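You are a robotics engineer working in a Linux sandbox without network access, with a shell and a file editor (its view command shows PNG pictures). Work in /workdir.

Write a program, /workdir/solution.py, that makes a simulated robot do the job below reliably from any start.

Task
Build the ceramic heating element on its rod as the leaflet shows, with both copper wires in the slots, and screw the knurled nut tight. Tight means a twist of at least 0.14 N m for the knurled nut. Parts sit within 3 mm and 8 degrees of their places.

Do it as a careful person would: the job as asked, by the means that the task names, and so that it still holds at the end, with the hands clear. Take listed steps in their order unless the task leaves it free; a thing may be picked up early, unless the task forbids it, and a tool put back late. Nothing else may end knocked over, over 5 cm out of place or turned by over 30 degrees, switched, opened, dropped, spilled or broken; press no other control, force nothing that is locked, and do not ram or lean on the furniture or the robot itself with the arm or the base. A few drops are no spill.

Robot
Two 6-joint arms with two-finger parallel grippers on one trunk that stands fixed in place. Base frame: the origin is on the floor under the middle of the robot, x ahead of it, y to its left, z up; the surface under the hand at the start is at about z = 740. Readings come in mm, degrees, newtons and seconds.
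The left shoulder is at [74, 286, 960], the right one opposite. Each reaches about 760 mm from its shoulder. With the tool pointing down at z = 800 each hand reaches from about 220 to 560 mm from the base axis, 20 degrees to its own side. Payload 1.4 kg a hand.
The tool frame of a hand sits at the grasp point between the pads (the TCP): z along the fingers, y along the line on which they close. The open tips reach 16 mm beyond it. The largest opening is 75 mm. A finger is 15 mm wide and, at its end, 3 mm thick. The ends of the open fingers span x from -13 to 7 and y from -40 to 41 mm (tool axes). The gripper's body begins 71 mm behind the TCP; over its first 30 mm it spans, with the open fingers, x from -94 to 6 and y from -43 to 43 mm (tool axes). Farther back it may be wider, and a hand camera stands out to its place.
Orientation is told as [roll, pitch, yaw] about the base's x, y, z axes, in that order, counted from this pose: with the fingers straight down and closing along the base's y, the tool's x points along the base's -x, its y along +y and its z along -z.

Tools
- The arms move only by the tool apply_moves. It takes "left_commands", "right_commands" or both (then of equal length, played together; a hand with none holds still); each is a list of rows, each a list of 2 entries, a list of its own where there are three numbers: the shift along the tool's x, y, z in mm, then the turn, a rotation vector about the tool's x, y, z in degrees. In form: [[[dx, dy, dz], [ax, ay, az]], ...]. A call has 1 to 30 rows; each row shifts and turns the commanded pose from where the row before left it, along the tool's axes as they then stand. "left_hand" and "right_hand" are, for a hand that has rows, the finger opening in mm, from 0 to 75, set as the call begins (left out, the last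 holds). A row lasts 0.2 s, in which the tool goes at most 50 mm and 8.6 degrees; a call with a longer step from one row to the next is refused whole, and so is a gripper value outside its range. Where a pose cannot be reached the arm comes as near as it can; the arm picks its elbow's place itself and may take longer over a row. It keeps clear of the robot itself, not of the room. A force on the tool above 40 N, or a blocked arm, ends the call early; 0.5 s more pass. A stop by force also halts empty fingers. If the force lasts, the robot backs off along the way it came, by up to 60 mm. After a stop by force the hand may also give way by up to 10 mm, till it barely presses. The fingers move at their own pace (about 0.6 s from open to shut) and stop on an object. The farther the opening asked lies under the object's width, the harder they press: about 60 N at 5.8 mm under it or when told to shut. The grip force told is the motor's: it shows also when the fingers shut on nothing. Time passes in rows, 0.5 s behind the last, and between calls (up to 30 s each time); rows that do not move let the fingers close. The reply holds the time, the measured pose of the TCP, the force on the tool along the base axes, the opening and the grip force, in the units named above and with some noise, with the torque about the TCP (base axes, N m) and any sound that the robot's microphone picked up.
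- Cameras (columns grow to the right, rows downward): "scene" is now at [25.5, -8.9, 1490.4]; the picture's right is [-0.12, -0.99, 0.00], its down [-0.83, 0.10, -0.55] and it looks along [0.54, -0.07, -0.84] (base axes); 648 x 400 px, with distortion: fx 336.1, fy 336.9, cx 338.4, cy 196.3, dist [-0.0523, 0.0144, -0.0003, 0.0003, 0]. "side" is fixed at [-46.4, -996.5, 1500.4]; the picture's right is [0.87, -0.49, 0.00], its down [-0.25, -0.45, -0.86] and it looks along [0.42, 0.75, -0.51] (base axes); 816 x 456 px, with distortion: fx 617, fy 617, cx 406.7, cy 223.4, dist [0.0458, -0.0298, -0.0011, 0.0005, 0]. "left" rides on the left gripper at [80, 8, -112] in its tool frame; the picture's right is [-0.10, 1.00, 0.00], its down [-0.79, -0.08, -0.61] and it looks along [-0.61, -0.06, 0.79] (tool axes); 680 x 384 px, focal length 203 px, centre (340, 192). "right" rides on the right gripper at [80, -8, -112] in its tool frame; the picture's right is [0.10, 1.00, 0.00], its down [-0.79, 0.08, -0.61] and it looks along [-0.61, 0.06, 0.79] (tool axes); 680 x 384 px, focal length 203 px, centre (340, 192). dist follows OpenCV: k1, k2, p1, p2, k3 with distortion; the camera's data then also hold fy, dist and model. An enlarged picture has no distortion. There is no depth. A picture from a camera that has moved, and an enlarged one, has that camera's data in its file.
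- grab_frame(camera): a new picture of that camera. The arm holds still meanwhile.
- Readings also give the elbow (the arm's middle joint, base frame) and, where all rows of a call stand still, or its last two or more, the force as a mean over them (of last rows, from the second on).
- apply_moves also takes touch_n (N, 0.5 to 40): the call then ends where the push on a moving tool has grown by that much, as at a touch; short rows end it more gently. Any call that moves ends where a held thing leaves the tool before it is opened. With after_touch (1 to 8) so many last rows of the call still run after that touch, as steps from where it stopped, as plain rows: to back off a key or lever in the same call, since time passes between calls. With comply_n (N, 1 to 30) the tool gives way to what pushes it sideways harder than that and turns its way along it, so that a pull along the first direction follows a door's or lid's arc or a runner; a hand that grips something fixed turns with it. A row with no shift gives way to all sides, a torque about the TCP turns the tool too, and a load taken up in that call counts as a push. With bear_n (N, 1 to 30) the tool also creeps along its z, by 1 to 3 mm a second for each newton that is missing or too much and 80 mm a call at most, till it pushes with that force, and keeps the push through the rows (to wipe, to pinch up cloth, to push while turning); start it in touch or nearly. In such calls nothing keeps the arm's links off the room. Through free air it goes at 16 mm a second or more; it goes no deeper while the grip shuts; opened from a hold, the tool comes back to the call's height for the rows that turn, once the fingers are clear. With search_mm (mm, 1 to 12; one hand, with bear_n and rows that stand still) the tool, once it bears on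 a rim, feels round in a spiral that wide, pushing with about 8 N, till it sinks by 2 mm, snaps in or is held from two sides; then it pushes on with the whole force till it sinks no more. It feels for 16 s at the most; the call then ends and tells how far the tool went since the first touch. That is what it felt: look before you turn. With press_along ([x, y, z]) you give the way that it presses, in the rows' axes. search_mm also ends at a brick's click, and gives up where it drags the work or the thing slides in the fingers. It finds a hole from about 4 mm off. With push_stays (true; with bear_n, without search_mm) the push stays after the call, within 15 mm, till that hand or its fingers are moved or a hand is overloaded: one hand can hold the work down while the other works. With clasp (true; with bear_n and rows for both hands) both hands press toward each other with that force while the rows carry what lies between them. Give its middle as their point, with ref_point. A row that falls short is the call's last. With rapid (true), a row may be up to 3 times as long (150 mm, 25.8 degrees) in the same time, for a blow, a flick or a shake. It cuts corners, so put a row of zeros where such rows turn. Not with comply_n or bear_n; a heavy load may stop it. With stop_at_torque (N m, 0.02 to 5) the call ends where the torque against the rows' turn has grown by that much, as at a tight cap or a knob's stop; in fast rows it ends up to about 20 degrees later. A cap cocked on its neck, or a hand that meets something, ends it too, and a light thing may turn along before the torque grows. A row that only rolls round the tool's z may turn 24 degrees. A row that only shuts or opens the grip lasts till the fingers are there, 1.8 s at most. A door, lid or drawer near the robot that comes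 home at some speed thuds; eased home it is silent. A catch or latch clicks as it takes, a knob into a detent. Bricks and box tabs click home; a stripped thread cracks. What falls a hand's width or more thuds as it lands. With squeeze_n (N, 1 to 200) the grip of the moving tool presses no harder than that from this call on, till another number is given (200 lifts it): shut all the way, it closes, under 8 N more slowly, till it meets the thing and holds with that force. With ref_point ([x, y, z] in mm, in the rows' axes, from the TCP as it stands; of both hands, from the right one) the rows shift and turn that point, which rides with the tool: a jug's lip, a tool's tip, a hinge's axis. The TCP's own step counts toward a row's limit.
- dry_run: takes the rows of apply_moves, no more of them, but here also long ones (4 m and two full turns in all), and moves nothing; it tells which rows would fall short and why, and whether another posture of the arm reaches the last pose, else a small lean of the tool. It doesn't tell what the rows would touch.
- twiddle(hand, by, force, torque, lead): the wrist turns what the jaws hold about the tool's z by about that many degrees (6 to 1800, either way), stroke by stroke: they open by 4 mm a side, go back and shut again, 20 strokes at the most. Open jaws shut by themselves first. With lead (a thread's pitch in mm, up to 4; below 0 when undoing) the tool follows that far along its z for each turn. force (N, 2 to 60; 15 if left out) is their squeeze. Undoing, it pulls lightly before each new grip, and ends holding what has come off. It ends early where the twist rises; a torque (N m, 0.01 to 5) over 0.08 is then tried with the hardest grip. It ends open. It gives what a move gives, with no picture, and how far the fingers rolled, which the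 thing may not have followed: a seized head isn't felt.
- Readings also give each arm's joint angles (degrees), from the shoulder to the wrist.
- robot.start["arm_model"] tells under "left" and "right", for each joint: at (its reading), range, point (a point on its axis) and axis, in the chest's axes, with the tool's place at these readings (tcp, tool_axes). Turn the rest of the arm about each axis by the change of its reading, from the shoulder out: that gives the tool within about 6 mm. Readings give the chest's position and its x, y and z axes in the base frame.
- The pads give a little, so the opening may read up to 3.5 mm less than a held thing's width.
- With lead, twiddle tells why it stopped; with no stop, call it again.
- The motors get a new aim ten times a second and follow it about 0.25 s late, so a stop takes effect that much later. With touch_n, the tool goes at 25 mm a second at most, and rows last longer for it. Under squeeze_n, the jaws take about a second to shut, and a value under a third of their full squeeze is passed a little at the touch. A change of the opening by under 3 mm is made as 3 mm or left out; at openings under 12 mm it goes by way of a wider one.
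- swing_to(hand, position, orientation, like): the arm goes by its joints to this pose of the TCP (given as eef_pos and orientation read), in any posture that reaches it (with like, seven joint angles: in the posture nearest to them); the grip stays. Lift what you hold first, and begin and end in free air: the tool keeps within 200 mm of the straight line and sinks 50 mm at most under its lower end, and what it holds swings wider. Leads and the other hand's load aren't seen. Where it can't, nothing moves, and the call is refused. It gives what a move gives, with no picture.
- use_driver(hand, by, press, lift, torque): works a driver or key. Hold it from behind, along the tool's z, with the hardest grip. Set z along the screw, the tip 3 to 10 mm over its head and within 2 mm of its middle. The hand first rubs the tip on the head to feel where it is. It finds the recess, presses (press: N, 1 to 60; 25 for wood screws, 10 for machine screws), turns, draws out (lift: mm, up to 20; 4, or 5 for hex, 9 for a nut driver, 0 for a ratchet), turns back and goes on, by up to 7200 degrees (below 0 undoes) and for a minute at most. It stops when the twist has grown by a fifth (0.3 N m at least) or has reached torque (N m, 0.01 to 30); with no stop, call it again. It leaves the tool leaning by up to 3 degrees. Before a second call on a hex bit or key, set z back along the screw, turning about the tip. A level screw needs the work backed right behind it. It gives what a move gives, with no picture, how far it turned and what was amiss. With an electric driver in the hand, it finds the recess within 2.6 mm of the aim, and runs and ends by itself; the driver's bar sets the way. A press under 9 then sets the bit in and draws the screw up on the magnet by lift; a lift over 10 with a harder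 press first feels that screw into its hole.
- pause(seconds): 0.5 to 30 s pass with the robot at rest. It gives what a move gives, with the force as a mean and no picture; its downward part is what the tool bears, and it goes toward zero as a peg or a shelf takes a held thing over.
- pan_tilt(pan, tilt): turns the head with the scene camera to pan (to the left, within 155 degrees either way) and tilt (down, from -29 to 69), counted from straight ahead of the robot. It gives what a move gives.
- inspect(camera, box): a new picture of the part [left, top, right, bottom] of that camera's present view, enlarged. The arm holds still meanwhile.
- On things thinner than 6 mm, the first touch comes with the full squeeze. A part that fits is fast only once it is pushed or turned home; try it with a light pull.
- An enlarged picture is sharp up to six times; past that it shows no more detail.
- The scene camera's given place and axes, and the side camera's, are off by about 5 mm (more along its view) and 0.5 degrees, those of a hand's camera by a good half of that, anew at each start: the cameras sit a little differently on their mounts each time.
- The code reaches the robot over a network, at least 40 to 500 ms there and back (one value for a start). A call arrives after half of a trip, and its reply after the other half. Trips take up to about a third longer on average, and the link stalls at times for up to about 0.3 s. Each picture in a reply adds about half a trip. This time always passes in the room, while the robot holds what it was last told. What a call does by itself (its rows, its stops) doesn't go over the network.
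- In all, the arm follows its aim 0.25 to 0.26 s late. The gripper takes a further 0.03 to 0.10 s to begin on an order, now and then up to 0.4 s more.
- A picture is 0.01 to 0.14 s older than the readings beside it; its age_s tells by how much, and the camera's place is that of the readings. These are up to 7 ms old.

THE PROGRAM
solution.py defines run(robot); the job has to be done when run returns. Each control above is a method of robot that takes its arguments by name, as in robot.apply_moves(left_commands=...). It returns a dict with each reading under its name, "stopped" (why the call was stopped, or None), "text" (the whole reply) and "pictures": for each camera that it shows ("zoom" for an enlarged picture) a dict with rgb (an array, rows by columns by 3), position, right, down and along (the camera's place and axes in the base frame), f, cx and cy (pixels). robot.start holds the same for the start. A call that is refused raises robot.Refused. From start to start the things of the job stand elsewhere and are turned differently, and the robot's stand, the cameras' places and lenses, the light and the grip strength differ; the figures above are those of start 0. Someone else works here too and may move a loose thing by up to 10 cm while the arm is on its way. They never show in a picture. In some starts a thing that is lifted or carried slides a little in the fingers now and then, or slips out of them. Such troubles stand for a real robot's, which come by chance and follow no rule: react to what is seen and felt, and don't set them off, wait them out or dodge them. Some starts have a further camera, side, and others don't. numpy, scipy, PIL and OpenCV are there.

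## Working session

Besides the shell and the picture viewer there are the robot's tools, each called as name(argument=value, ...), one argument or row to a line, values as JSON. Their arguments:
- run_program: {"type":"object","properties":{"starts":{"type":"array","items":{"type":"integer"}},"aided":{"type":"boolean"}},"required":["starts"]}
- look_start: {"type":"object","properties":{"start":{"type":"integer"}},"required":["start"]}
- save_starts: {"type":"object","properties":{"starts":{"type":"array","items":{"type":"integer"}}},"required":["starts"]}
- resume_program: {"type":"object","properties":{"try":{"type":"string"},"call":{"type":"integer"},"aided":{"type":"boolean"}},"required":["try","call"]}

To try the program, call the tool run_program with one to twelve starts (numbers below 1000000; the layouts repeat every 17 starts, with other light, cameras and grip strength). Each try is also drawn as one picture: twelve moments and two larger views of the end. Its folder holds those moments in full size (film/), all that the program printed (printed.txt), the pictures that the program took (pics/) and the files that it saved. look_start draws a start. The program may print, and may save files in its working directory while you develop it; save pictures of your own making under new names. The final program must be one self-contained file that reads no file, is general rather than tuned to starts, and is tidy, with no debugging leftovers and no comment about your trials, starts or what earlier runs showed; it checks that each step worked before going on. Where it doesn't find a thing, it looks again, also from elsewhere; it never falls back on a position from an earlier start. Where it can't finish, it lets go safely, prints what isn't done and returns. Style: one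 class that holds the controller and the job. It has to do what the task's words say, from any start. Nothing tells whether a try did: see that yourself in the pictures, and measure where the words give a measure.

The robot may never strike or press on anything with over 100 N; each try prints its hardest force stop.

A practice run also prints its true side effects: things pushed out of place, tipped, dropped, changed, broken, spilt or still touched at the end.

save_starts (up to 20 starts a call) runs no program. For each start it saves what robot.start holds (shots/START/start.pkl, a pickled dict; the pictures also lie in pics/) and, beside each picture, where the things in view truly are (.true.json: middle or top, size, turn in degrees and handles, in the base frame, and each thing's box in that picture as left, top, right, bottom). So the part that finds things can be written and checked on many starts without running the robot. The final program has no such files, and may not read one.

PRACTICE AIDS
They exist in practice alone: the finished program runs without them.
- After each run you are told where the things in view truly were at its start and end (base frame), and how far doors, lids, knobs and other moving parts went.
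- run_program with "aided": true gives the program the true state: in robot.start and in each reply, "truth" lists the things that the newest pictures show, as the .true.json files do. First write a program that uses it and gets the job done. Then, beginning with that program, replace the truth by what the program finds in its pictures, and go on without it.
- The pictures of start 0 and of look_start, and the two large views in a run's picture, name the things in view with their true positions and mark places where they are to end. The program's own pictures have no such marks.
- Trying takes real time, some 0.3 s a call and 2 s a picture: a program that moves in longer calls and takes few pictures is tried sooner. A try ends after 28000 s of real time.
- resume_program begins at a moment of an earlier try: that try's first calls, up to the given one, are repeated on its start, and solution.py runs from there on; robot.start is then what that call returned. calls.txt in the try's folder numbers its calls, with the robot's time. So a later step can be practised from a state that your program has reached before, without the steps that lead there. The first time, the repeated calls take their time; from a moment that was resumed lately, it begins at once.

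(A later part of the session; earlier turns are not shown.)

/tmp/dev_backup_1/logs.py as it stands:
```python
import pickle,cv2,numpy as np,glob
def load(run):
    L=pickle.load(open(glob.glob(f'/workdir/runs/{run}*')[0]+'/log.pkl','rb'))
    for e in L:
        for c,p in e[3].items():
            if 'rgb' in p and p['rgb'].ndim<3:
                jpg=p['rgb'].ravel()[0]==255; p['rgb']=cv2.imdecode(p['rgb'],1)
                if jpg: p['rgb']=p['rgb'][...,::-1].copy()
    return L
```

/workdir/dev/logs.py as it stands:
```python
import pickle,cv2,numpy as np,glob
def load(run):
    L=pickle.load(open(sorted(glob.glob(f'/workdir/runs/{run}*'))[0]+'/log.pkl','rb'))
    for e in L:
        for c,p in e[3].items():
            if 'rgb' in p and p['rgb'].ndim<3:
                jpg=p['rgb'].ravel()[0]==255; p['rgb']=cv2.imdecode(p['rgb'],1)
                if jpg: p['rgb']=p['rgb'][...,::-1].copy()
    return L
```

run_program(
  starts=[0,3,7,9,8,10,11,12,13,14,15],
  aided=true,
)

```text
start 0: the program ran to its end; ended at 882 s after 514 calls; force stops 0; side effects: none; picture: runs/026_start0/film.png
truly, at the start (base frame, mm): cold spacer middle [382.0, 55.0, 760.0], turned 141.0 degrees; wound bobbin middle [493.0, 160.0, 766.0], turned -31.0 degrees; wound bobbin middle [571.0, -28.0, 766.0], turned 73.0 degrees; wound bobbin middle [686.0, -137.0, 757.0], turned -87.0 degrees; end disc middle [550.0, -310.0, 767.0], turned -90.0 degrees; thick washer middle [460.0, -210.0, 763.0], turned -90.0 degrees; knurled nut middle [396.0, -57.0, 759.0], turned -78.0 degrees; element head middle [520.0, -100.0, 833.0], turned -90.0 degrees; element kit board middle [520.0, -100.0, 754.0], turned -90.0 degrees; blue t-shirt middle [472.0, -548.0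, 784.0], its own corners (two of the hem, then the upper outer ends) [[378.0, -556.0, 743.0], [482.0, -529.0, 742.0], [391.0, -676.0, 752.0], [403.0, -488.0, 741.0]], the middle of its top edge [582.0, -579.0, 744.0], 12% lying open
truly, at the end (base frame, mm): cold spacer middle [520.0, -100.0, 789.0], turned 87.0 degrees; wound bobbin middle [520.0, -101.0, 814.0], turned -93.0 degrees; wound bobbin middle [519.0, -100.0, 842.0], turned 89.0 degrees; wound bobbin middle [519.0, -101.0, 870.0], turned -92.0 degrees; end disc middle [520.0, -101.0, 890.0], turned -122.0 degrees; thick washer middle [460.0, -210.0, 763.0], turned -90.0 degrees; knurled nut middle [396.0, -57.0, 759.0], turned -78.0 degrees; blue t-shirt middle [472.0, -548.0, 784.0], its own corners (two of the hem, then the upper outer ends) [[378.0, -556.0, 743.0], [482.0, -529.0, 742.0], [391.0, -676.0, 752.0], [403.0, -488.0, 741.0]], the middle of its top edge [582.0, -579.0, 744.0], 12% lying open

start 3: the program ran to its end; ended at 966 s after 489 calls; force stops 0; side effects: none; picture: runs/026_start3/film.png
truly, at the start (base frame, mm): cold spacer middle [624.0, -198.0, 763.0], turned -177.0 degrees; wound bobbin middle [472.0, 154.0, 766.0], turned 71.0 degrees; wound bobbin middle [408.0, 180.0, 766.0], turned -130.0 degrees; wound bobbin middle [525.0, 188.0, 766.0], turned -2.0 degrees; end disc middle [550.0, -210.0, 767.0], turned -90.0 degrees; thick washer middle [460.0, -110.0, 763.0], turned -90.0 degrees; knurled nut middle [372.0, -66.0, 747.0], turned 1.0 degrees; blue t-shirt middle [472.0, -448.0, 784.0], its own corners (two of the hem, then the upper outer ends) [[378.0, -456.0, 743.0], [482.0, -429.0, 742.0], [391.0, -576.0, 752.0], [403.0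, -388.0, 741.0]], the middle of its top edge [582.0, -479.0, 744.0], 12% lying open; folded blue t-shirt middle [381.0, -802.0, 769.0], turned -89.0 degrees; folded blue t-shirt middle [387.0, -798.0, 749.0], turned -91.0 degrees
truly, at the end (base frame, mm): cold spacer middle [521.0, 0.0, 789.0], turned -93.0 degrees; wound bobbin middle [520.0, 0.0, 842.0], turned 87.0 degrees; wound bobbin middle [520.0, 0.0, 814.0], turned -93.0 degrees; wound bobbin middle [520.0, 0.0, 870.0], turned -93.0 degrees; end disc middle [520.0, 0.0, 890.0], turned -33.0 degrees; thick washer middle [521.0, 0.0, 898.0], turned -138.0 degrees; knurled nut middle [520.0, 0.0, 908.0], turned -64.0 degrees; blue t-shirt middle [472.0, -448.0, 784.0], its own corners (two of the hem, then the upper outer ends) [[378.0, -456.0, 743.0], [482.0, -429.0, 742.0], [391.0, -576.0, 752.0], [403.0, -388.0, 741.0]], the middle of its top edge [582.0, -479.0, 744.0], 12% lying open

start 7: the program ran to its end; ended at 899 s after 489 calls; force stops 0; side effects: none; picture: runs/026_start7/film.png
truly, at the start (base frame, mm): cold spacer middle [630.0, 21.0, 763.0], turned -130.0 degrees; wound bobbin middle [638.0, -77.0, 766.0], turned 67.0 degrees; wound bobbin middle [430.0, 197.0, 766.0], turned -140.0 degrees; wound bobbin middle [539.0, 85.0, 766.0], turned -39.0 degrees; end disc middle [550.0, -210.0, 767.0], turned -90.0 degrees; thick washer middle [460.0, -110.0, 763.0], turned -90.0 degrees; knurled nut middle [402.0, -158.0, 759.0], turned 49.0 degrees; element head middle [520.0, 0.0, 833.0], turned -90.0 degrees; element kit board middle [520.0, 0.0, 754.0], turned -90.0 degrees; blue t-shirt middle [472.0, -448.0, 784.0], its own corners (two of the hem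, then the upper outer ends) [[378.0, -456.0, 743.0], [482.0, -429.0, 742.0], [391.0, -576.0, 752.0], [403.0, -388.0, 741.0]], the middle of its top edge [582.0, -479.0, 744.0], 12% lying open
truly, at the end (base frame, mm): cold spacer middle [521.0, 0.0, 789.0], turned -95.0 degrees; wound bobbin middle [521.0, 0.0, 842.0], turned 87.0 degrees; wound bobbin middle [521.0, 0.0, 814.0], turned -93.0 degrees; wound bobbin middle [520.0, -1.0, 870.0], turned -92.0 degrees; end disc middle [520.0, 0.0, 890.0], turned -117.0 degrees; thick washer middle [520.0, 0.0, 898.0], turned -69.0 degrees; knurled nut middle [520.0, 0.0, 908.0], turned 65.0 degrees; blue t-shirt middle [472.0, -448.0, 784.0], its own corners (two of the hem, then the upper outer ends) [[378.0, -456.0, 743.0], [482.0, -429.0, 742.0], [391.0, -576.0, 752.0], [403.0, -388.0, 741.0]], the middle of its top edge [582.0, -479.0, 744.0], 12% lying open

start 9: the program ran to its end; ended at 1237 s after 734 calls; force stops 0; side effects: none; picture: runs/026_start9/film.png
truly, at the start (base frame, mm): cold spacer middle [415.0, 204.0, 763.0], turned 168.0 degrees; wound bobbin middle [639.0, 39.0, 766.0], turned 137.0 degrees; wound bobbin middle [401.0, 139.0, 766.0], turned 95.0 degrees; wound bobbin middle [622.0, -62.0, 766.0], turned 75.0 degrees; end disc middle [550.0, -160.0, 767.0], turned -90.0 degrees; thick washer middle [460.0, -60.0, 763.0], turned -90.0 degrees; knurled nut middle [466.0, -231.0, 749.0], turned -84.0 degrees; blue t-shirt middle [472.0, -398.0, 784.0], its own corners (two of the hem, then the upper outer ends) [[378.0, -406.0, 743.0], [482.0, -379.0, 742.0], [391.0, -526.0, 752.0], [403.0, -338.0, 741.0]], the middle of its top edge [582.0, -429.0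, 744.0], 12% lying open; element head middle [520.0, 50.0, 833.0], turned -90.0 degrees; element kit board middle [520.0, 50.0, 754.0], turned -90.0 degrees; folded blue t-shirt middle [381.0, -752.0, 769.0], turned -89.0 degrees; folded blue t-shirt middle [387.0, -748.0, 749.0], turned -91.0 degrees
truly, at the end (base frame, mm): cold spacer middle [520.0, 50.0, 789.0], turned -89.0 degrees; wound bobbin middle [520.0, 49.0, 870.0], turned 94.0 degrees; wound bobbin middle [520.0, 49.0, 814.0], turned 88.0 degrees; wound bobbin middle [521.0, 49.0, 842.0], turned 87.0 degrees; end disc middle [520.0, 49.0, 890.0], turned -72.0 degrees; thick washer middle [521.0, 49.0, 898.0], turned -54.0 degrees; knurled nut middle [520.0, 50.0, 908.0], turned -28.0 degrees; blue t-shirt middle [473.0, -396.0, 782.0], its own corners (two of the hem, then the upper outer ends) [[378.0, -406.0, 743.0], [482.0, -379.0, 742.0], [391.0, -527.0, 752.0], [403.0, -338.0, 741.0]], the middle of its top edge [582.0, -429.0, 744.0], 12% lying open

start 8: the program ran to its end; ended at 976 s after 496 calls; force stops 0; side effects: none; picture: runs/026_start8/film.png
truly, at the start (base frame, mm): cold spacer middle [631.0, 189.0, 763.0], turned 15.0 degrees; wound bobbin middle [552.0, 241.0, 766.0], turned 51.0 degrees; wound bobbin middle [540.0, 125.0, 766.0], turned 151.0 degrees; wound bobbin middle [447.0, 208.0, 766.0], turned -11.0 degrees; end disc middle [550.0, -210.0, 767.0], turned -90.0 degrees; thick washer middle [460.0, -110.0, 763.0], turned -90.0 degrees; knurled nut middle [400.0, 37.0, 759.0], turned -75.0 degrees; blue t-shirt middle [472.0, -447.0, 784.0], its own corners (two of the hem, then the upper outer ends) [[378.0, -455.0, 743.0],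 [482.0, -428.0, 742.0], [391.0, -576.0, 752.0], [403.0, -388.0, 741.0]], the middle of its top edge [582.0, -479.0, 744.0], 12% lying open; folded blue t-shirt middle [381.0, -802.0, 769.0], turned -89.0 degrees; folded blue t-shirt middle [387.0, -798.0, 749.0], turned -91.0 degrees
truly, at the end (base frame, mm): cold spacer middle [521.0, -1.0, 789.0], turned 85.0 degrees; wound bobbin middle [520.0, -1.0, 842.0], turned 89.0 degrees; wound bobbin middle [520.0, 0.0, 870.0], turned 89.0 degrees; wound bobbin middle [520.0, -1.0, 814.0], turned -91.0 degrees; end disc middle [520.0, 0.0, 890.0], turned -120.0 degrees; thick washer middle [520.0, 0.0, 898.0], turned -59.0 degrees; knurled nut middle [520.0, 0.0, 908.0], turned -74.0 degrees; blue t-shirt middle [472.0, -447.0, 784.0], its own corners (two of the hem, then the upper outer ends) [[378.0, -455.0, 743.0], [482.0, -428.0, 742.0], [391.0, -576.0, 752.0], [403.0, -388.0, 741.0]], the middle of its top edge [582.0, -479.0, 744.0], 12% lying open

start 10: the program ran to its end; ended at 596 s after 411 calls; force stops 0; side effects: none; picture: runs/026_start10/film.png
truly, at the start (base frame, mm): cold spacer middle [493.0, 83.0, 763.0], turned -6.0 degrees; wound bobbin middle [515.0, 283.0, 761.0], turned 55.0 degrees; wound bobbin middle [485.0, 183.0, 766.0], turned 21.0 degrees; wound bobbin middle [619.0, 214.0, 766.0], turned -43.0 degrees; end disc middle [550.0, -210.0, 767.0], turned -90.0 degrees; thick washer middle [460.0, -110.0, 763.0], turned -90.0 degrees; knurled nut middle [436.0, 20.0, 759.0], turned 94.0 degrees; element head middle [520.0, 0.0, 833.0], turned -90.0 degrees; element kit board middle [520.0, 0.0, 754.0], turned -90.0 degrees; blue t-shirt middle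 [472.0, -448.0, 784.0], its own corners (two of the hem, then the upper outer ends) [[378.0, -456.0, 743.0], [482.0, -429.0, 742.0], [391.0, -576.0, 752.0], [403.0, -388.0, 741.0]], the middle of its top edge [582.0, -479.0, 744.0], 12% lying open
truly, at the end (base frame, mm): cold spacer middle [520.0, -1.0, 789.0], turned 90.0 degrees; wound bobbin middle [519.0, 0.0, 870.0], turned -90.0 degrees; wound bobbin middle [519.0, 0.0, 814.0], turned 91.0 degrees; wound bobbin middle [519.0, 0.0, 842.0], turned -90.0 degrees; end disc middle [520.0, -1.0, 890.0], turned -117.0 degrees; thick washer middle [460.0, -110.0, 763.0], turned -90.0 degrees; knurled nut middle [436.0, 20.0, 759.0], turned 94.0 degrees; blue t-shirt middle [472.0, -448.0, 784.0], its own corners (two of the hem, then the upper outer ends) [[378.0, -456.0, 743.0], [482.0, -429.0, 742.0], [391.0, -576.0, 752.0], [403.0, -388.0, 741.0]], the middle of its top edge [582.0, -479.0, 744.0], 12% lying open

start 11: the program ran to its end; ended at 776 s after 485 calls; force stops 0; side effects: none; picture: runs/026_start11/film.png
truly, at the start (base frame, mm): cold spacer middle [567.0, -207.0, 763.0], turned -16.0 degrees; wound bobbin middle [453.0, 157.0, 766.0], turned 130.0 degrees; wound bobbin middle [376.0, 120.0, 761.0], turned -122.0 degrees; wound bobbin middle [634.0, 117.0, 766.0], turned 152.0 degrees; end disc middle [550.0, -260.0, 767.0], turned -90.0 degrees; thick washer middle [460.0, -160.0, 763.0], turned -90.0 degrees; knurled nut middle [391.0, -80.0, 759.0], turned -35.0 degrees; blue t-shirt middle [472.0, -498.0, 784.0], its own corners (two of the hem, then the upper outer ends) [[378.0, -506.0, 743.0], [482.0, -479.0, 742.0], [391.0, -626.0, 752.0],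 [403.0, -438.0, 741.0]], the middle of its top edge [582.0, -529.0, 744.0], 12% lying open; element head middle [520.0, -50.0, 833.0], turned -90.0 degrees; element kit board middle [520.0, -50.0, 754.0], turned -90.0 degrees
truly, at the end (base frame, mm): cold spacer middle [519.0, -51.0, 789.0], turned -91.0 degrees; wound bobbin middle [519.0, -50.0, 814.0], turned 89.0 degrees; wound bobbin middle [519.0, -50.0, 870.0], turned 89.0 degrees; wound bobbin middle [519.0, -50.0, 842.0], turned 89.0 degrees; end disc middle [520.0, -50.0, 890.0], turned -122.0 degrees; thick washer middle [519.0, -50.0, 898.0], turned -95.0 degrees; knurled nut middle [520.0, -50.0, 908.0], turned -75.0 degrees; blue t-shirt middle [472.0, -498.0, 784.0], its own corners (two of the hem, then the upper outer ends) [[378.0, -506.0, 743.0], [482.0, -479.0, 742.0], [391.0, -626.0, 752.0], [403.0, -438.0, 741.0]], the middle of its top edge [582.0, -529.0, 744.0], 12% lying open

start 12: the program ran to its end; ended at 1489 s after 997 calls; force stops 0; side effects: none; picture: runs/026_start12/film.png
truly, at the start (base frame, mm): cold spacer middle [612.0, -145.0, 763.0], turned -179.0 degrees; wound bobbin middle [523.0, 342.0, 766.0], turned -173.0 degrees; wound bobbin middle [414.0, 196.0, 766.0], turned 95.0 degrees; wound bobbin middle [510.0, 410.0, 754.0], turned 21.0 degrees; end disc middle [550.0, -110.0, 767.0], turned -90.0 degrees; thick washer middle [460.0, -10.0, 763.0], turned -90.0 degrees; knurled nut middle [445.0, -136.0, 759.0], turned -7.0 degrees; blue t-shirt middle [472.0, -348.0, 784.0], its own corners (two of the hem, then the upper outer ends) [[378.0, -356.0, 743.0], [482.0, -329.0, 742.0], [391.0, -476.0, 752.0], [403.0, -288.0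, 741.0]], the middle of its top edge [582.0, -379.0, 744.0], 12% lying open; element head middle [520.0, 100.0, 833.0], turned -90.0 degrees; element kit board middle [520.0, 100.0, 754.0], turned -90.0 degrees
truly, at the end (base frame, mm): cold spacer middle [522.0, 98.0, 789.0], turned -93.0 degrees; wound bobbin middle [521.0, 98.0, 814.0], turned 85.0 degrees; wound bobbin middle [521.0, 98.0, 842.0], turned 88.0 degrees; wound bobbin middle [521.0, 98.0, 870.0], turned -93.0 degrees; end disc middle [521.0, 98.0, 890.0], turned -112.0 degrees; thick washer middle [521.0, 98.0, 898.0], turned -128.0 degrees; knurled nut middle [521.0, 99.0, 908.0], turned -124.0 degrees; blue t-shirt middle [472.0, -348.0, 784.0], its own corners (two of the hem, then the upper outer ends) [[378.0, -356.0, 743.0], [482.0, -329.0, 742.0], [391.0, -476.0, 752.0], [403.0, -288.0, 741.0]], the middle of its top edge [582.0, -379.0, 744.0], 12% lying open; folded blue t-shirt middle [381.0, -702.0, 769.0], turned -89.0 degrees; folded blue t-shirt middle [387.0, -698.0, 749.0], turned -91.0 degrees

start 13: the program ran to its end; ended at 755 s after 456 calls; force stops 0; side effects: none; picture: runs/026_start13/film.png
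truly, at the start (base frame, mm): cold spacer middle [539.0, 53.0, 763.0], turned 151.0 degrees; wound bobbin middle [508.0, 248.0, 754.0], turned -55.0 degrees; wound bobbin middle [415.0, 189.0, 766.0], turned -143.0 degrees; wound bobbin middle [639.0, -60.0, 766.0], turned 45.0 degrees; end disc middle [550.0, -260.0, 767.0], turned -90.0 degrees; thick washer middle [460.0, -160.0, 763.0], turned -90.0 degrees; knurled nut middle [505.0, -177.0, 759.0], turned 180.0 degrees; blue t-shirt middle [472.0, -498.0, 784.0], its own corners (two of the hem, then the upper outer ends) [[378.0, -506.0, 743.0], [482.0, -479.0, 742.0], [391.0, -626.0, 752.0], [403.0, -438.0, 741.0]], the middle of its top edge [582.0, -529.0, 744.0], 12% lying open; element head middle [520.0, -50.0, 833.0], turned -90.0 degrees; element kit board middle [520.0, -50.0, 754.0], turned -90.0 degrees
truly, at the end (base frame, mm): cold spacer middle [520.0, -50.0, 789.0], turned 90.0 degrees; wound bobbin middle [519.0, -50.0, 870.0], turned 90.0 degrees; wound bobbin middle [519.0, -50.0, 814.0], turned -91.0 degrees; wound bobbin middle [519.0, -50.0, 842.0], turned 90.0 degrees; end disc middle [520.0, -51.0, 890.0], turned -90.0 degrees; thick washer middle [460.0, -160.0, 763.0], turned -90.0 degrees; knurled nut middle [505.0, -177.0, 759.0], turned 180.0 degrees; blue t-shirt middle [472.0, -498.0, 784.0], its own corners (two of the hem, then the upper outer ends) [[378.0, -506.0, 743.0], [482.0, -479.0, 742.0], [391.0, -626.0, 752.0], [403.0, -438.0, 741.0]], the middle of its top edge [582.0, -529.0, 744.0], 12% lying open

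start 14: the program ran to its end; ended at 568 s after 464 calls; force stops 0; side effects: none; picture: runs/026_start14/film.png
truly, at the start (base frame, mm): cold spacer middle [582.0, 95.0, 763.0], turned 87.0 degrees; wound bobbin middle [632.0, 46.0, 766.0], turned 94.0 degrees; wound bobbin middle [465.0, 260.0, 766.0], turned -172.0 degrees; wound bobbin middle [560.0, 293.0, 754.0], turned 68.0 degrees; end disc middle [550.0, -210.0, 767.0], turned -90.0 degrees; thick washer middle [460.0, -110.0, 763.0], turned -90.0 degrees; knurled nut middle [361.0, -113.0, 747.0], turned -15.0 degrees; element head middle [520.0, 0.0, 833.0], turned -90.0 degrees; element kit board middle [520.0, 0.0, 754.0], turned -90.0 degrees; blue t-shirt middle [472.0, -448.0, 784.0], its own corners (two of the hem, then the upper outer ends) [[378.0, -456.0, 743.0], [482.0, -429.0, 742.0], [391.0, -576.0, 752.0], [403.0, -388.0, 741.0]], the middle of its top edge [582.0, -479.0, 744.0], 12% lying open
truly, at the end (base frame, mm): cold spacer middle [519.0, -1.0, 789.0], turned 90.0 degrees; wound bobbin middle [519.0, 0.0, 814.0], turned 91.0 degrees; wound bobbin middle [520.0, 0.0, 842.0], turned 89.0 degrees; wound bobbin middle [519.0, 0.0, 870.0], turned -91.0 degrees; end disc middle [519.0, 0.0, 890.0], turned -115.0 degrees; thick washer middle [460.0, -110.0, 763.0], turned -90.0 degrees; knurled nut middle [361.0, -113.0, 747.0], turned -15.0 degrees; blue t-shirt middle [472.0, -448.0, 784.0], its own corners (two of the hem, then the upper outer ends) [[378.0, -456.0, 743.0], [482.0, -429.0, 742.0], [391.0, -576.0, 752.0], [403.0, -388.0, 741.0]], the middle of its top edge [582.0, -479.0, 744.0], 12% lying open

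start 15: the program ran to its end; ended at 655 s after 340 calls; force stops 0; side effects: none; picture: runs/026_start15/film.png
truly, at the start (base frame, mm): cold spacer middle [635.0, 111.0, 763.0], turned 38.0 degrees; wound bobbin middle [627.0, -75.0, 766.0], turned 78.0 degrees; wound bobbin middle [474.0, 232.0, 766.0], turned -26.0 degrees; wound bobbin middle [477.0, 336.0, 760.0], turned -81.0 degrees; end disc middle [550.0, -160.0, 767.0], turned -90.0 degrees; thick washer middle [460.0, -60.0, 763.0], turned -90.0 degrees; knurled nut middle [425.0, -3.0, 759.0], turned -110.0 degrees; element head middle [520.0, 50.0, 833.0], turned -90.0 degrees; element kit board middle [520.0, 50.0, 754.0], turned -90.0 degrees; blue t-shirt middle [472.0, -398.0, 784.0], its own corners (two of the hem, then the upper outer ends) [[378.0, -406.0, 743.0], [482.0, -379.0, 742.0], [391.0, -526.0, 752.0], [403.0, -338.0, 741.0]], the middle of its top edge [582.0, -429.0, 744.0], 12% lying open
truly, at the end (base frame, mm): cold spacer middle [520.0, 51.0, 789.0], turned 90.0 degrees; wound bobbin middle [520.0, 50.0, 814.0], turned 97.0 degrees; wound bobbin middle [520.0, 50.0, 842.0], turned -90.0 degrees; wound bobbin middle [520.0, 51.0, 870.0], turned -90.0 degrees; end disc middle [519.0, 50.0, 890.0], turned -111.0 degrees; thick washer middle [460.0, -60.0, 763.0], turned -90.0 degrees; knurled nut middle [425.0, -3.0, 759.0], turned -110.0 degrees; blue t-shirt middle [472.0, -398.0, 784.0], its own corners (two of the hem, then the upper outer ends) [[378.0, -406.0, 743.0], [482.0, -379.0, 742.0], [391.0, -526.0, 752.0], [403.0, -338.0, 741.0]], the middle of its top edge [582.0, -429.0, 744.0], 12% lying open
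```

```bash
cd /workdir; for s in 0 10 13 14 15; do echo "=== $s"; grep -E 'Setback|PLAN|ENTER|TWIST|ALIGN|SEAT|SURVEY|STEP|!!|Trace|Error|built|Not done|SET DOWN' runs/026_start$s/out.txt | tail -22 | cut -c1-230; done
```

```text
=== 0
Setback: no thick washer that can be grasped is in sight
[433 789s] SEAT thick washer -0.23 off 13.6 [-8.9  6.1 -8.3 -9.2 -3.9  0.2] [(460, -210, 763, -90, 0)] [(519, -101, 833, -90, 0)]
[433 789s] STEP 5 5
[445 789s] SURVEY [('sher', 711, -181, 749), (' nut', 397, -63, 759)]
[446 789s] PLAN thick washer [ 711. -181.  749.] right REGRASP yaw 11 lean 46 cost 47.8 [ 4. -0. 12.] 1.0
Setback: the thick washer is not where it was
[454 815s] SEAT thick washer -0.21 off 13.4 [-8.7  6.3 -8.1 -8.5 -6.7  0.2] [(460, -210, 763, -90, 0)] [(519, -101, 833, -90, 0)]
[454 815s] STEP 5 6
[468 815s] SURVEY [('sher', 708, -142, 749), (' nut', 397, -63, 759)]
Setback: no thick washer that can be grasped is in sight
[472 828s] SEAT thick washer -0.21 off 13.6 [-8.8  6.4 -8.2 -5.6 -7.   0.2] [(460, -210, 763, -90, 0)] [(519, -101, 833, -90, 0)]
[472 828s] STEP 5 7
[484 828s] SURVEY [('sher', 710, -180, 749), (' nut', 397, -63, 759)]
[485 828s] PLAN thick washer [ 710. -180.  749.] right REGRASP yaw 11 lean 46 cost 52.7 [ 4.  0. 12.] 1.0
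Setback: no thick washer that can be grasped is in sight
[493 855s] SEAT thick washer -0.22 off 13.7 [-9.1  6.  -8.3 -9.2 -3.7  0.2] [(460, -210, 763, -90, 0)] [(519, -101, 833, -90, 0)]
[493 855s] STEP 5 8
[505 855s] SURVEY [('sher', 709, -149, 750), (' nut', 397, -63, 759)]
[506 855s] PLAN thick washer [ 709. -149.  750.] right REGRASP yaw 13 lean 46 cost 56.4 [ 5.  0. 14.] 0.9
Setback: the thick washer is not where it was
[514 882s] SEAT thick washer -0.2 off 13.6 [-8.9  6.2 -8.2 -8.8 -4.5  0.2] [(460, -210, 763, -90, 0)] [(519, -101, 833, -90, 0)]
Not done: put on the thick washer, put on the knurled nut, tighten the nut.
=== 10
[327 522s] SEAT thick washer -0.11 off 3.9 [ 2.  -2.9  1.6 -0.  10.  -0.1] [(460, -110, 763, -90, 0)] [(520, 0, 833, -90, 0)]
[327 522s] STEP 5 5
[339 522s] SURVEY [('sher', 693, 256, 751), (' nut', 441, 22, 759)]
[340 522s] PLAN thick washer [693. 256. 751.] left REGRASP yaw 14 lean 24 cost 46.8 [ 5.  0. 14.] 0.9
Setback: the thick washer is not where it was
[348 540s] SEAT thick washer -0.1 off 3.9 [ 1.9 -2.9  1.7  1.5  9.4 -0.1] [(460, -110, 763, -90, 0)] [(520, 0, 833, -90, 0)]
[348 540s] STEP 5 6
[360 540s] SURVEY [('sher', 686, 254, 751), (' nut', 441, 22, 759)]
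[361 540s] PLAN thick washer [686. 254. 751.] left REGRASP yaw -40 lean 34 cost 45.3 [ 5.  0. 14.] 0.9
Setback: the thick washer is not where it was
[369 559s] SEAT thick washer -0.1 off 4.0 [ 1.9 -3.1  1.6  3.   9.2 -0.1] [(460, -110, 763, -90, 0)] [(520, 0, 833, -90, 0)]
[369 559s] STEP 5 7
[381 559s] SURVEY [('sher', 686, 254, 751), (' nut', 441, 22, 759)]
[382 559s] PLAN thick washer [686. 254. 751.] left REGRASP yaw -40 lean 34 cost 50.3 [ 5.  0. 14.] 0.7
Setback: the thick washer is not where it was
[390 577s] SEAT thick washer -0.11 off 4.0 [ 2.  -3.   1.7  0.4 10.2 -0.1] [(460, -110, 763, -90, 0)] [(520, 0, 833, -90, 0)]
[390 577s] STEP 5 8
[402 577s] SURVEY [('sher', 686, 254, 751), (' nut', 441, 22, 759)]
[403 577s] PLAN thick washer [686. 254. 751.] left REGRASP yaw 14 lean 24 cost 52.9 [ 5. -0. 14.] 0.7
Setback: the thick washer is not where it was
[411 596s] SEAT thick washer -0.12 off 3.9 [ 2.  -2.9  1.7  0.8  9.9 -0.1] [(460, -110, 763, -90, 0)] [(520, 0, 833, -90, 0)]
Not done: put on the thick washer, put on the knurled nut, tighten the nut.
=== 13
[352 656s] STEP 5 4
[367 656s] SURVEY [('sher', 717, 161, 751), (' nut', 504, -171, 759)]
Setback: no thick washer that can be grasped is in sight
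[371 670s] SEAT thick washer -0.02 off 4.1 [-1.7 -3.5 -0.9  4.2 -6.6 -0.2] [(460, -160, 763, -90, 0)] [(520, -50, 833, -90, 0)]
[371 670s] STEP 5 5
[387 670s] SURVEY [('sher', 695, 148, 750), (' nut', 504, -171, 759)]
[388 670s] PLAN thick washer [695. 148. 750.] left REGRASP yaw -2 lean 46 cost 24.8 [ 4.  0. 12.] 1.4
Setback: the thick washer is not where it was
[400 710s] SEAT thick washer -0.05 off 3.9 [ -1.3  -3.6  -0.7   5.5 -17.9  -0.2] [(460, -160, 763, -90, 0)] [(520, -50, 833, -90, 0)]
[400 710s] STEP 5 6
[414 710s] SURVEY [('sher', 720, 160, 751), (' nut', 504, -171, 759)]
Setback: no thick washer that can be grasped is in sight
[418 724s] SEAT thick washer -0.04 off 3.9 [ -1.3  -3.6  -0.6   8.9 -16.1  -0.2] [(460, -160, 763, -90, 0)] [(520, -50, 833, -90, 0)]
[418 724s] STEP 5 7
[434 724s] SURVEY [('sher', 720, 160, 751), (' nut', 504, -171, 759)]
Setback: no thick washer that can be grasped is in sight
[438 740s] SEAT thick washer -0.2 off 14.5 [-10.9  -4.9  -8.3  -9.   -7.   -0.2] [(460, -160, 763, -90, 0)] [(520, -50, 833, -90, 0)]
[438 740s] STEP 5 8
[452 740s] SURVEY [('sher', 726, 161, 751), (' nut', 504, -171, 759)]
Setback: no thick washer that can be grasped is in sight
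[456 754s] SEAT thick washer -0.18 off 13.9 [-10.6   2.6  -8.6  -1.3  -6.7   0.1] [(460, -160, 763, -90, 0)] [(520, -50, 833, -90, 0)]
Not done: put on the thick washer, put on the knurled nut, tighten the nut.
=== 14
Setback: the thick washer is not where it was
[359 490s] SEAT thick washer -0.07 off 2.7 [ -0.4  -2.6  -0.4   8.3 -17.8   0.3] [(460, -110, 763, -90, 0)] [(520, 0, 833, -90, 0)]
[359 490s] STEP 5 5
[377 490s] SURVEY [('sher', 690, 70, 750)]
[378 490s] PLAN thick washer [690.  70. 750.] left REGRASP yaw -33 lean 50 cost 42.9 [ 5. -0. 14.] 0.6
Setback: the thick washer is not where it was
[386 511s] SEAT thick washer -0.06 off 2.7 [ -0.6  -2.6  -0.5   6.4 -17.8   0. ] [(460, -110, 763, -90, 0)] [(520, 0, 833, -90, 0)]
[386 511s] STEP 5 6
[404 511s] SURVEY [('sher', 679, 161, 750)]
[405 511s] PLAN thick washer [679. 161. 750.] left REGRASP yaw -1 lean 46 cost 22.2 [ 4. -0. 12.] 0.9
Setback: the thick washer is not where it was
[413 531s] SEAT thick washer -0.06 off 2.8 [ -0.3  -2.7  -0.5   6.2 -16.4  -0.1] [(460, -110, 763, -90, 0)] [(520, 0, 833, -90, 0)]
[413 531s] STEP 5 7
[431 531s] SURVEY [('sher', 676, -41, 750)]
[432 531s] PLAN thick washer [676. -41. 750.] right REGRASP yaw 29 lean 50 cost 32.1 [ 5. -0. 14.] 0.8
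Setback: the thick washer is not where it was
[440 556s] SEAT thick washer -0.09 off 2.6 [ -0.4  -2.6  -0.3   9.6 -17.4  -0.2] [(460, -110, 763, -90, 0)] [(520, 0, 833, -90, 0)]
[440 556s] STEP 5 8
[460 556s] SURVEY [('sher', 743, 274, 751)]
Setback: no thick washer that can be grasped is in sight
[464 568s] SEAT thick washer -0.07 off 2.8 [-0.8 -2.6 -0.8  6.7 -8.9 -0. ] [(460, -110, 763, -90, 0)] [(520, 0, 833, -90, 0)]
Not done: put on the thick washer, put on the knurled nut, tighten the nut.
=== 15
[276 572s] STEP 5 4
[284 572s] SURVEY [('sher', 686, 125, 750), (' nut', 426, -8, 759)]
[285 572s] PLAN thick washer [686. 125. 750.] left REGRASP yaw -10 lean 46 cost 28.5 [ 4.  0. 12.] 1.2
Setback: the thick washer is not where it was
[296 604s] SEAT thick washer 0.08 off 21.1 [ 12.5  12.4  11.6   4.7 -14.5   0.5] [(460, -60, 763, -90, 0)] [(520, 50, 833, -90, 0)]
[296 604s] STEP 5 5
[303 604s] SURVEY [('sher', 682, 40, 750), (' nut', 426, -8, 759)]
Setback: no thick washer that can be grasped is in sight
[307 616s] SEAT thick washer 0.07 off 21.2 [ 12.6  12.5  11.7   6.  -11.6   0.6] [(460, -60, 763, -90, 0)] [(520, 50, 833, -90, 0)]
[307 616s] STEP 5 6
[314 616s] SURVEY [('sher', 682, 42, 750), (' nut', 426, -8, 759)]
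Setback: no thick washer that can be grasped is in sight
[318 629s] SEAT thick washer 0.08 off 21.1 [ 12.3  12.5  11.6   2.6 -15.7   0.5] [(460, -60, 763, -90, 0)] [(520, 50, 833, -90, 0)]
[318 629s] STEP 5 7
[325 629s] SURVEY [('sher', 682, 41, 750), (' nut', 426, -8, 759)]
Setback: no thick washer that can be grasped is in sight
[329 641s] SEAT thick washer 0.08 off 21.1 [ 12.4  12.5  11.7   3.4 -15.6   0.4] [(460, -60, 763, -90, 0)] [(520, 50, 833, -90, 0)]
[329 641s] STEP 5 8
[336 641s] SURVEY [('sher', 682, 42, 750), (' nut', 426, -8, 759)]
Setback: no thick washer that can be grasped is in sight
[340 654s] SEAT thick washer 0.1 off 21.0 [ 12.3  12.5  11.6   3.1 -16.1   0.5] [(460, -60, 763, -90, 0)] [(520, 50, 833, -90, 0)]
Not done: put on the thick washer, put on the knurled nut, tighten the nut.
```

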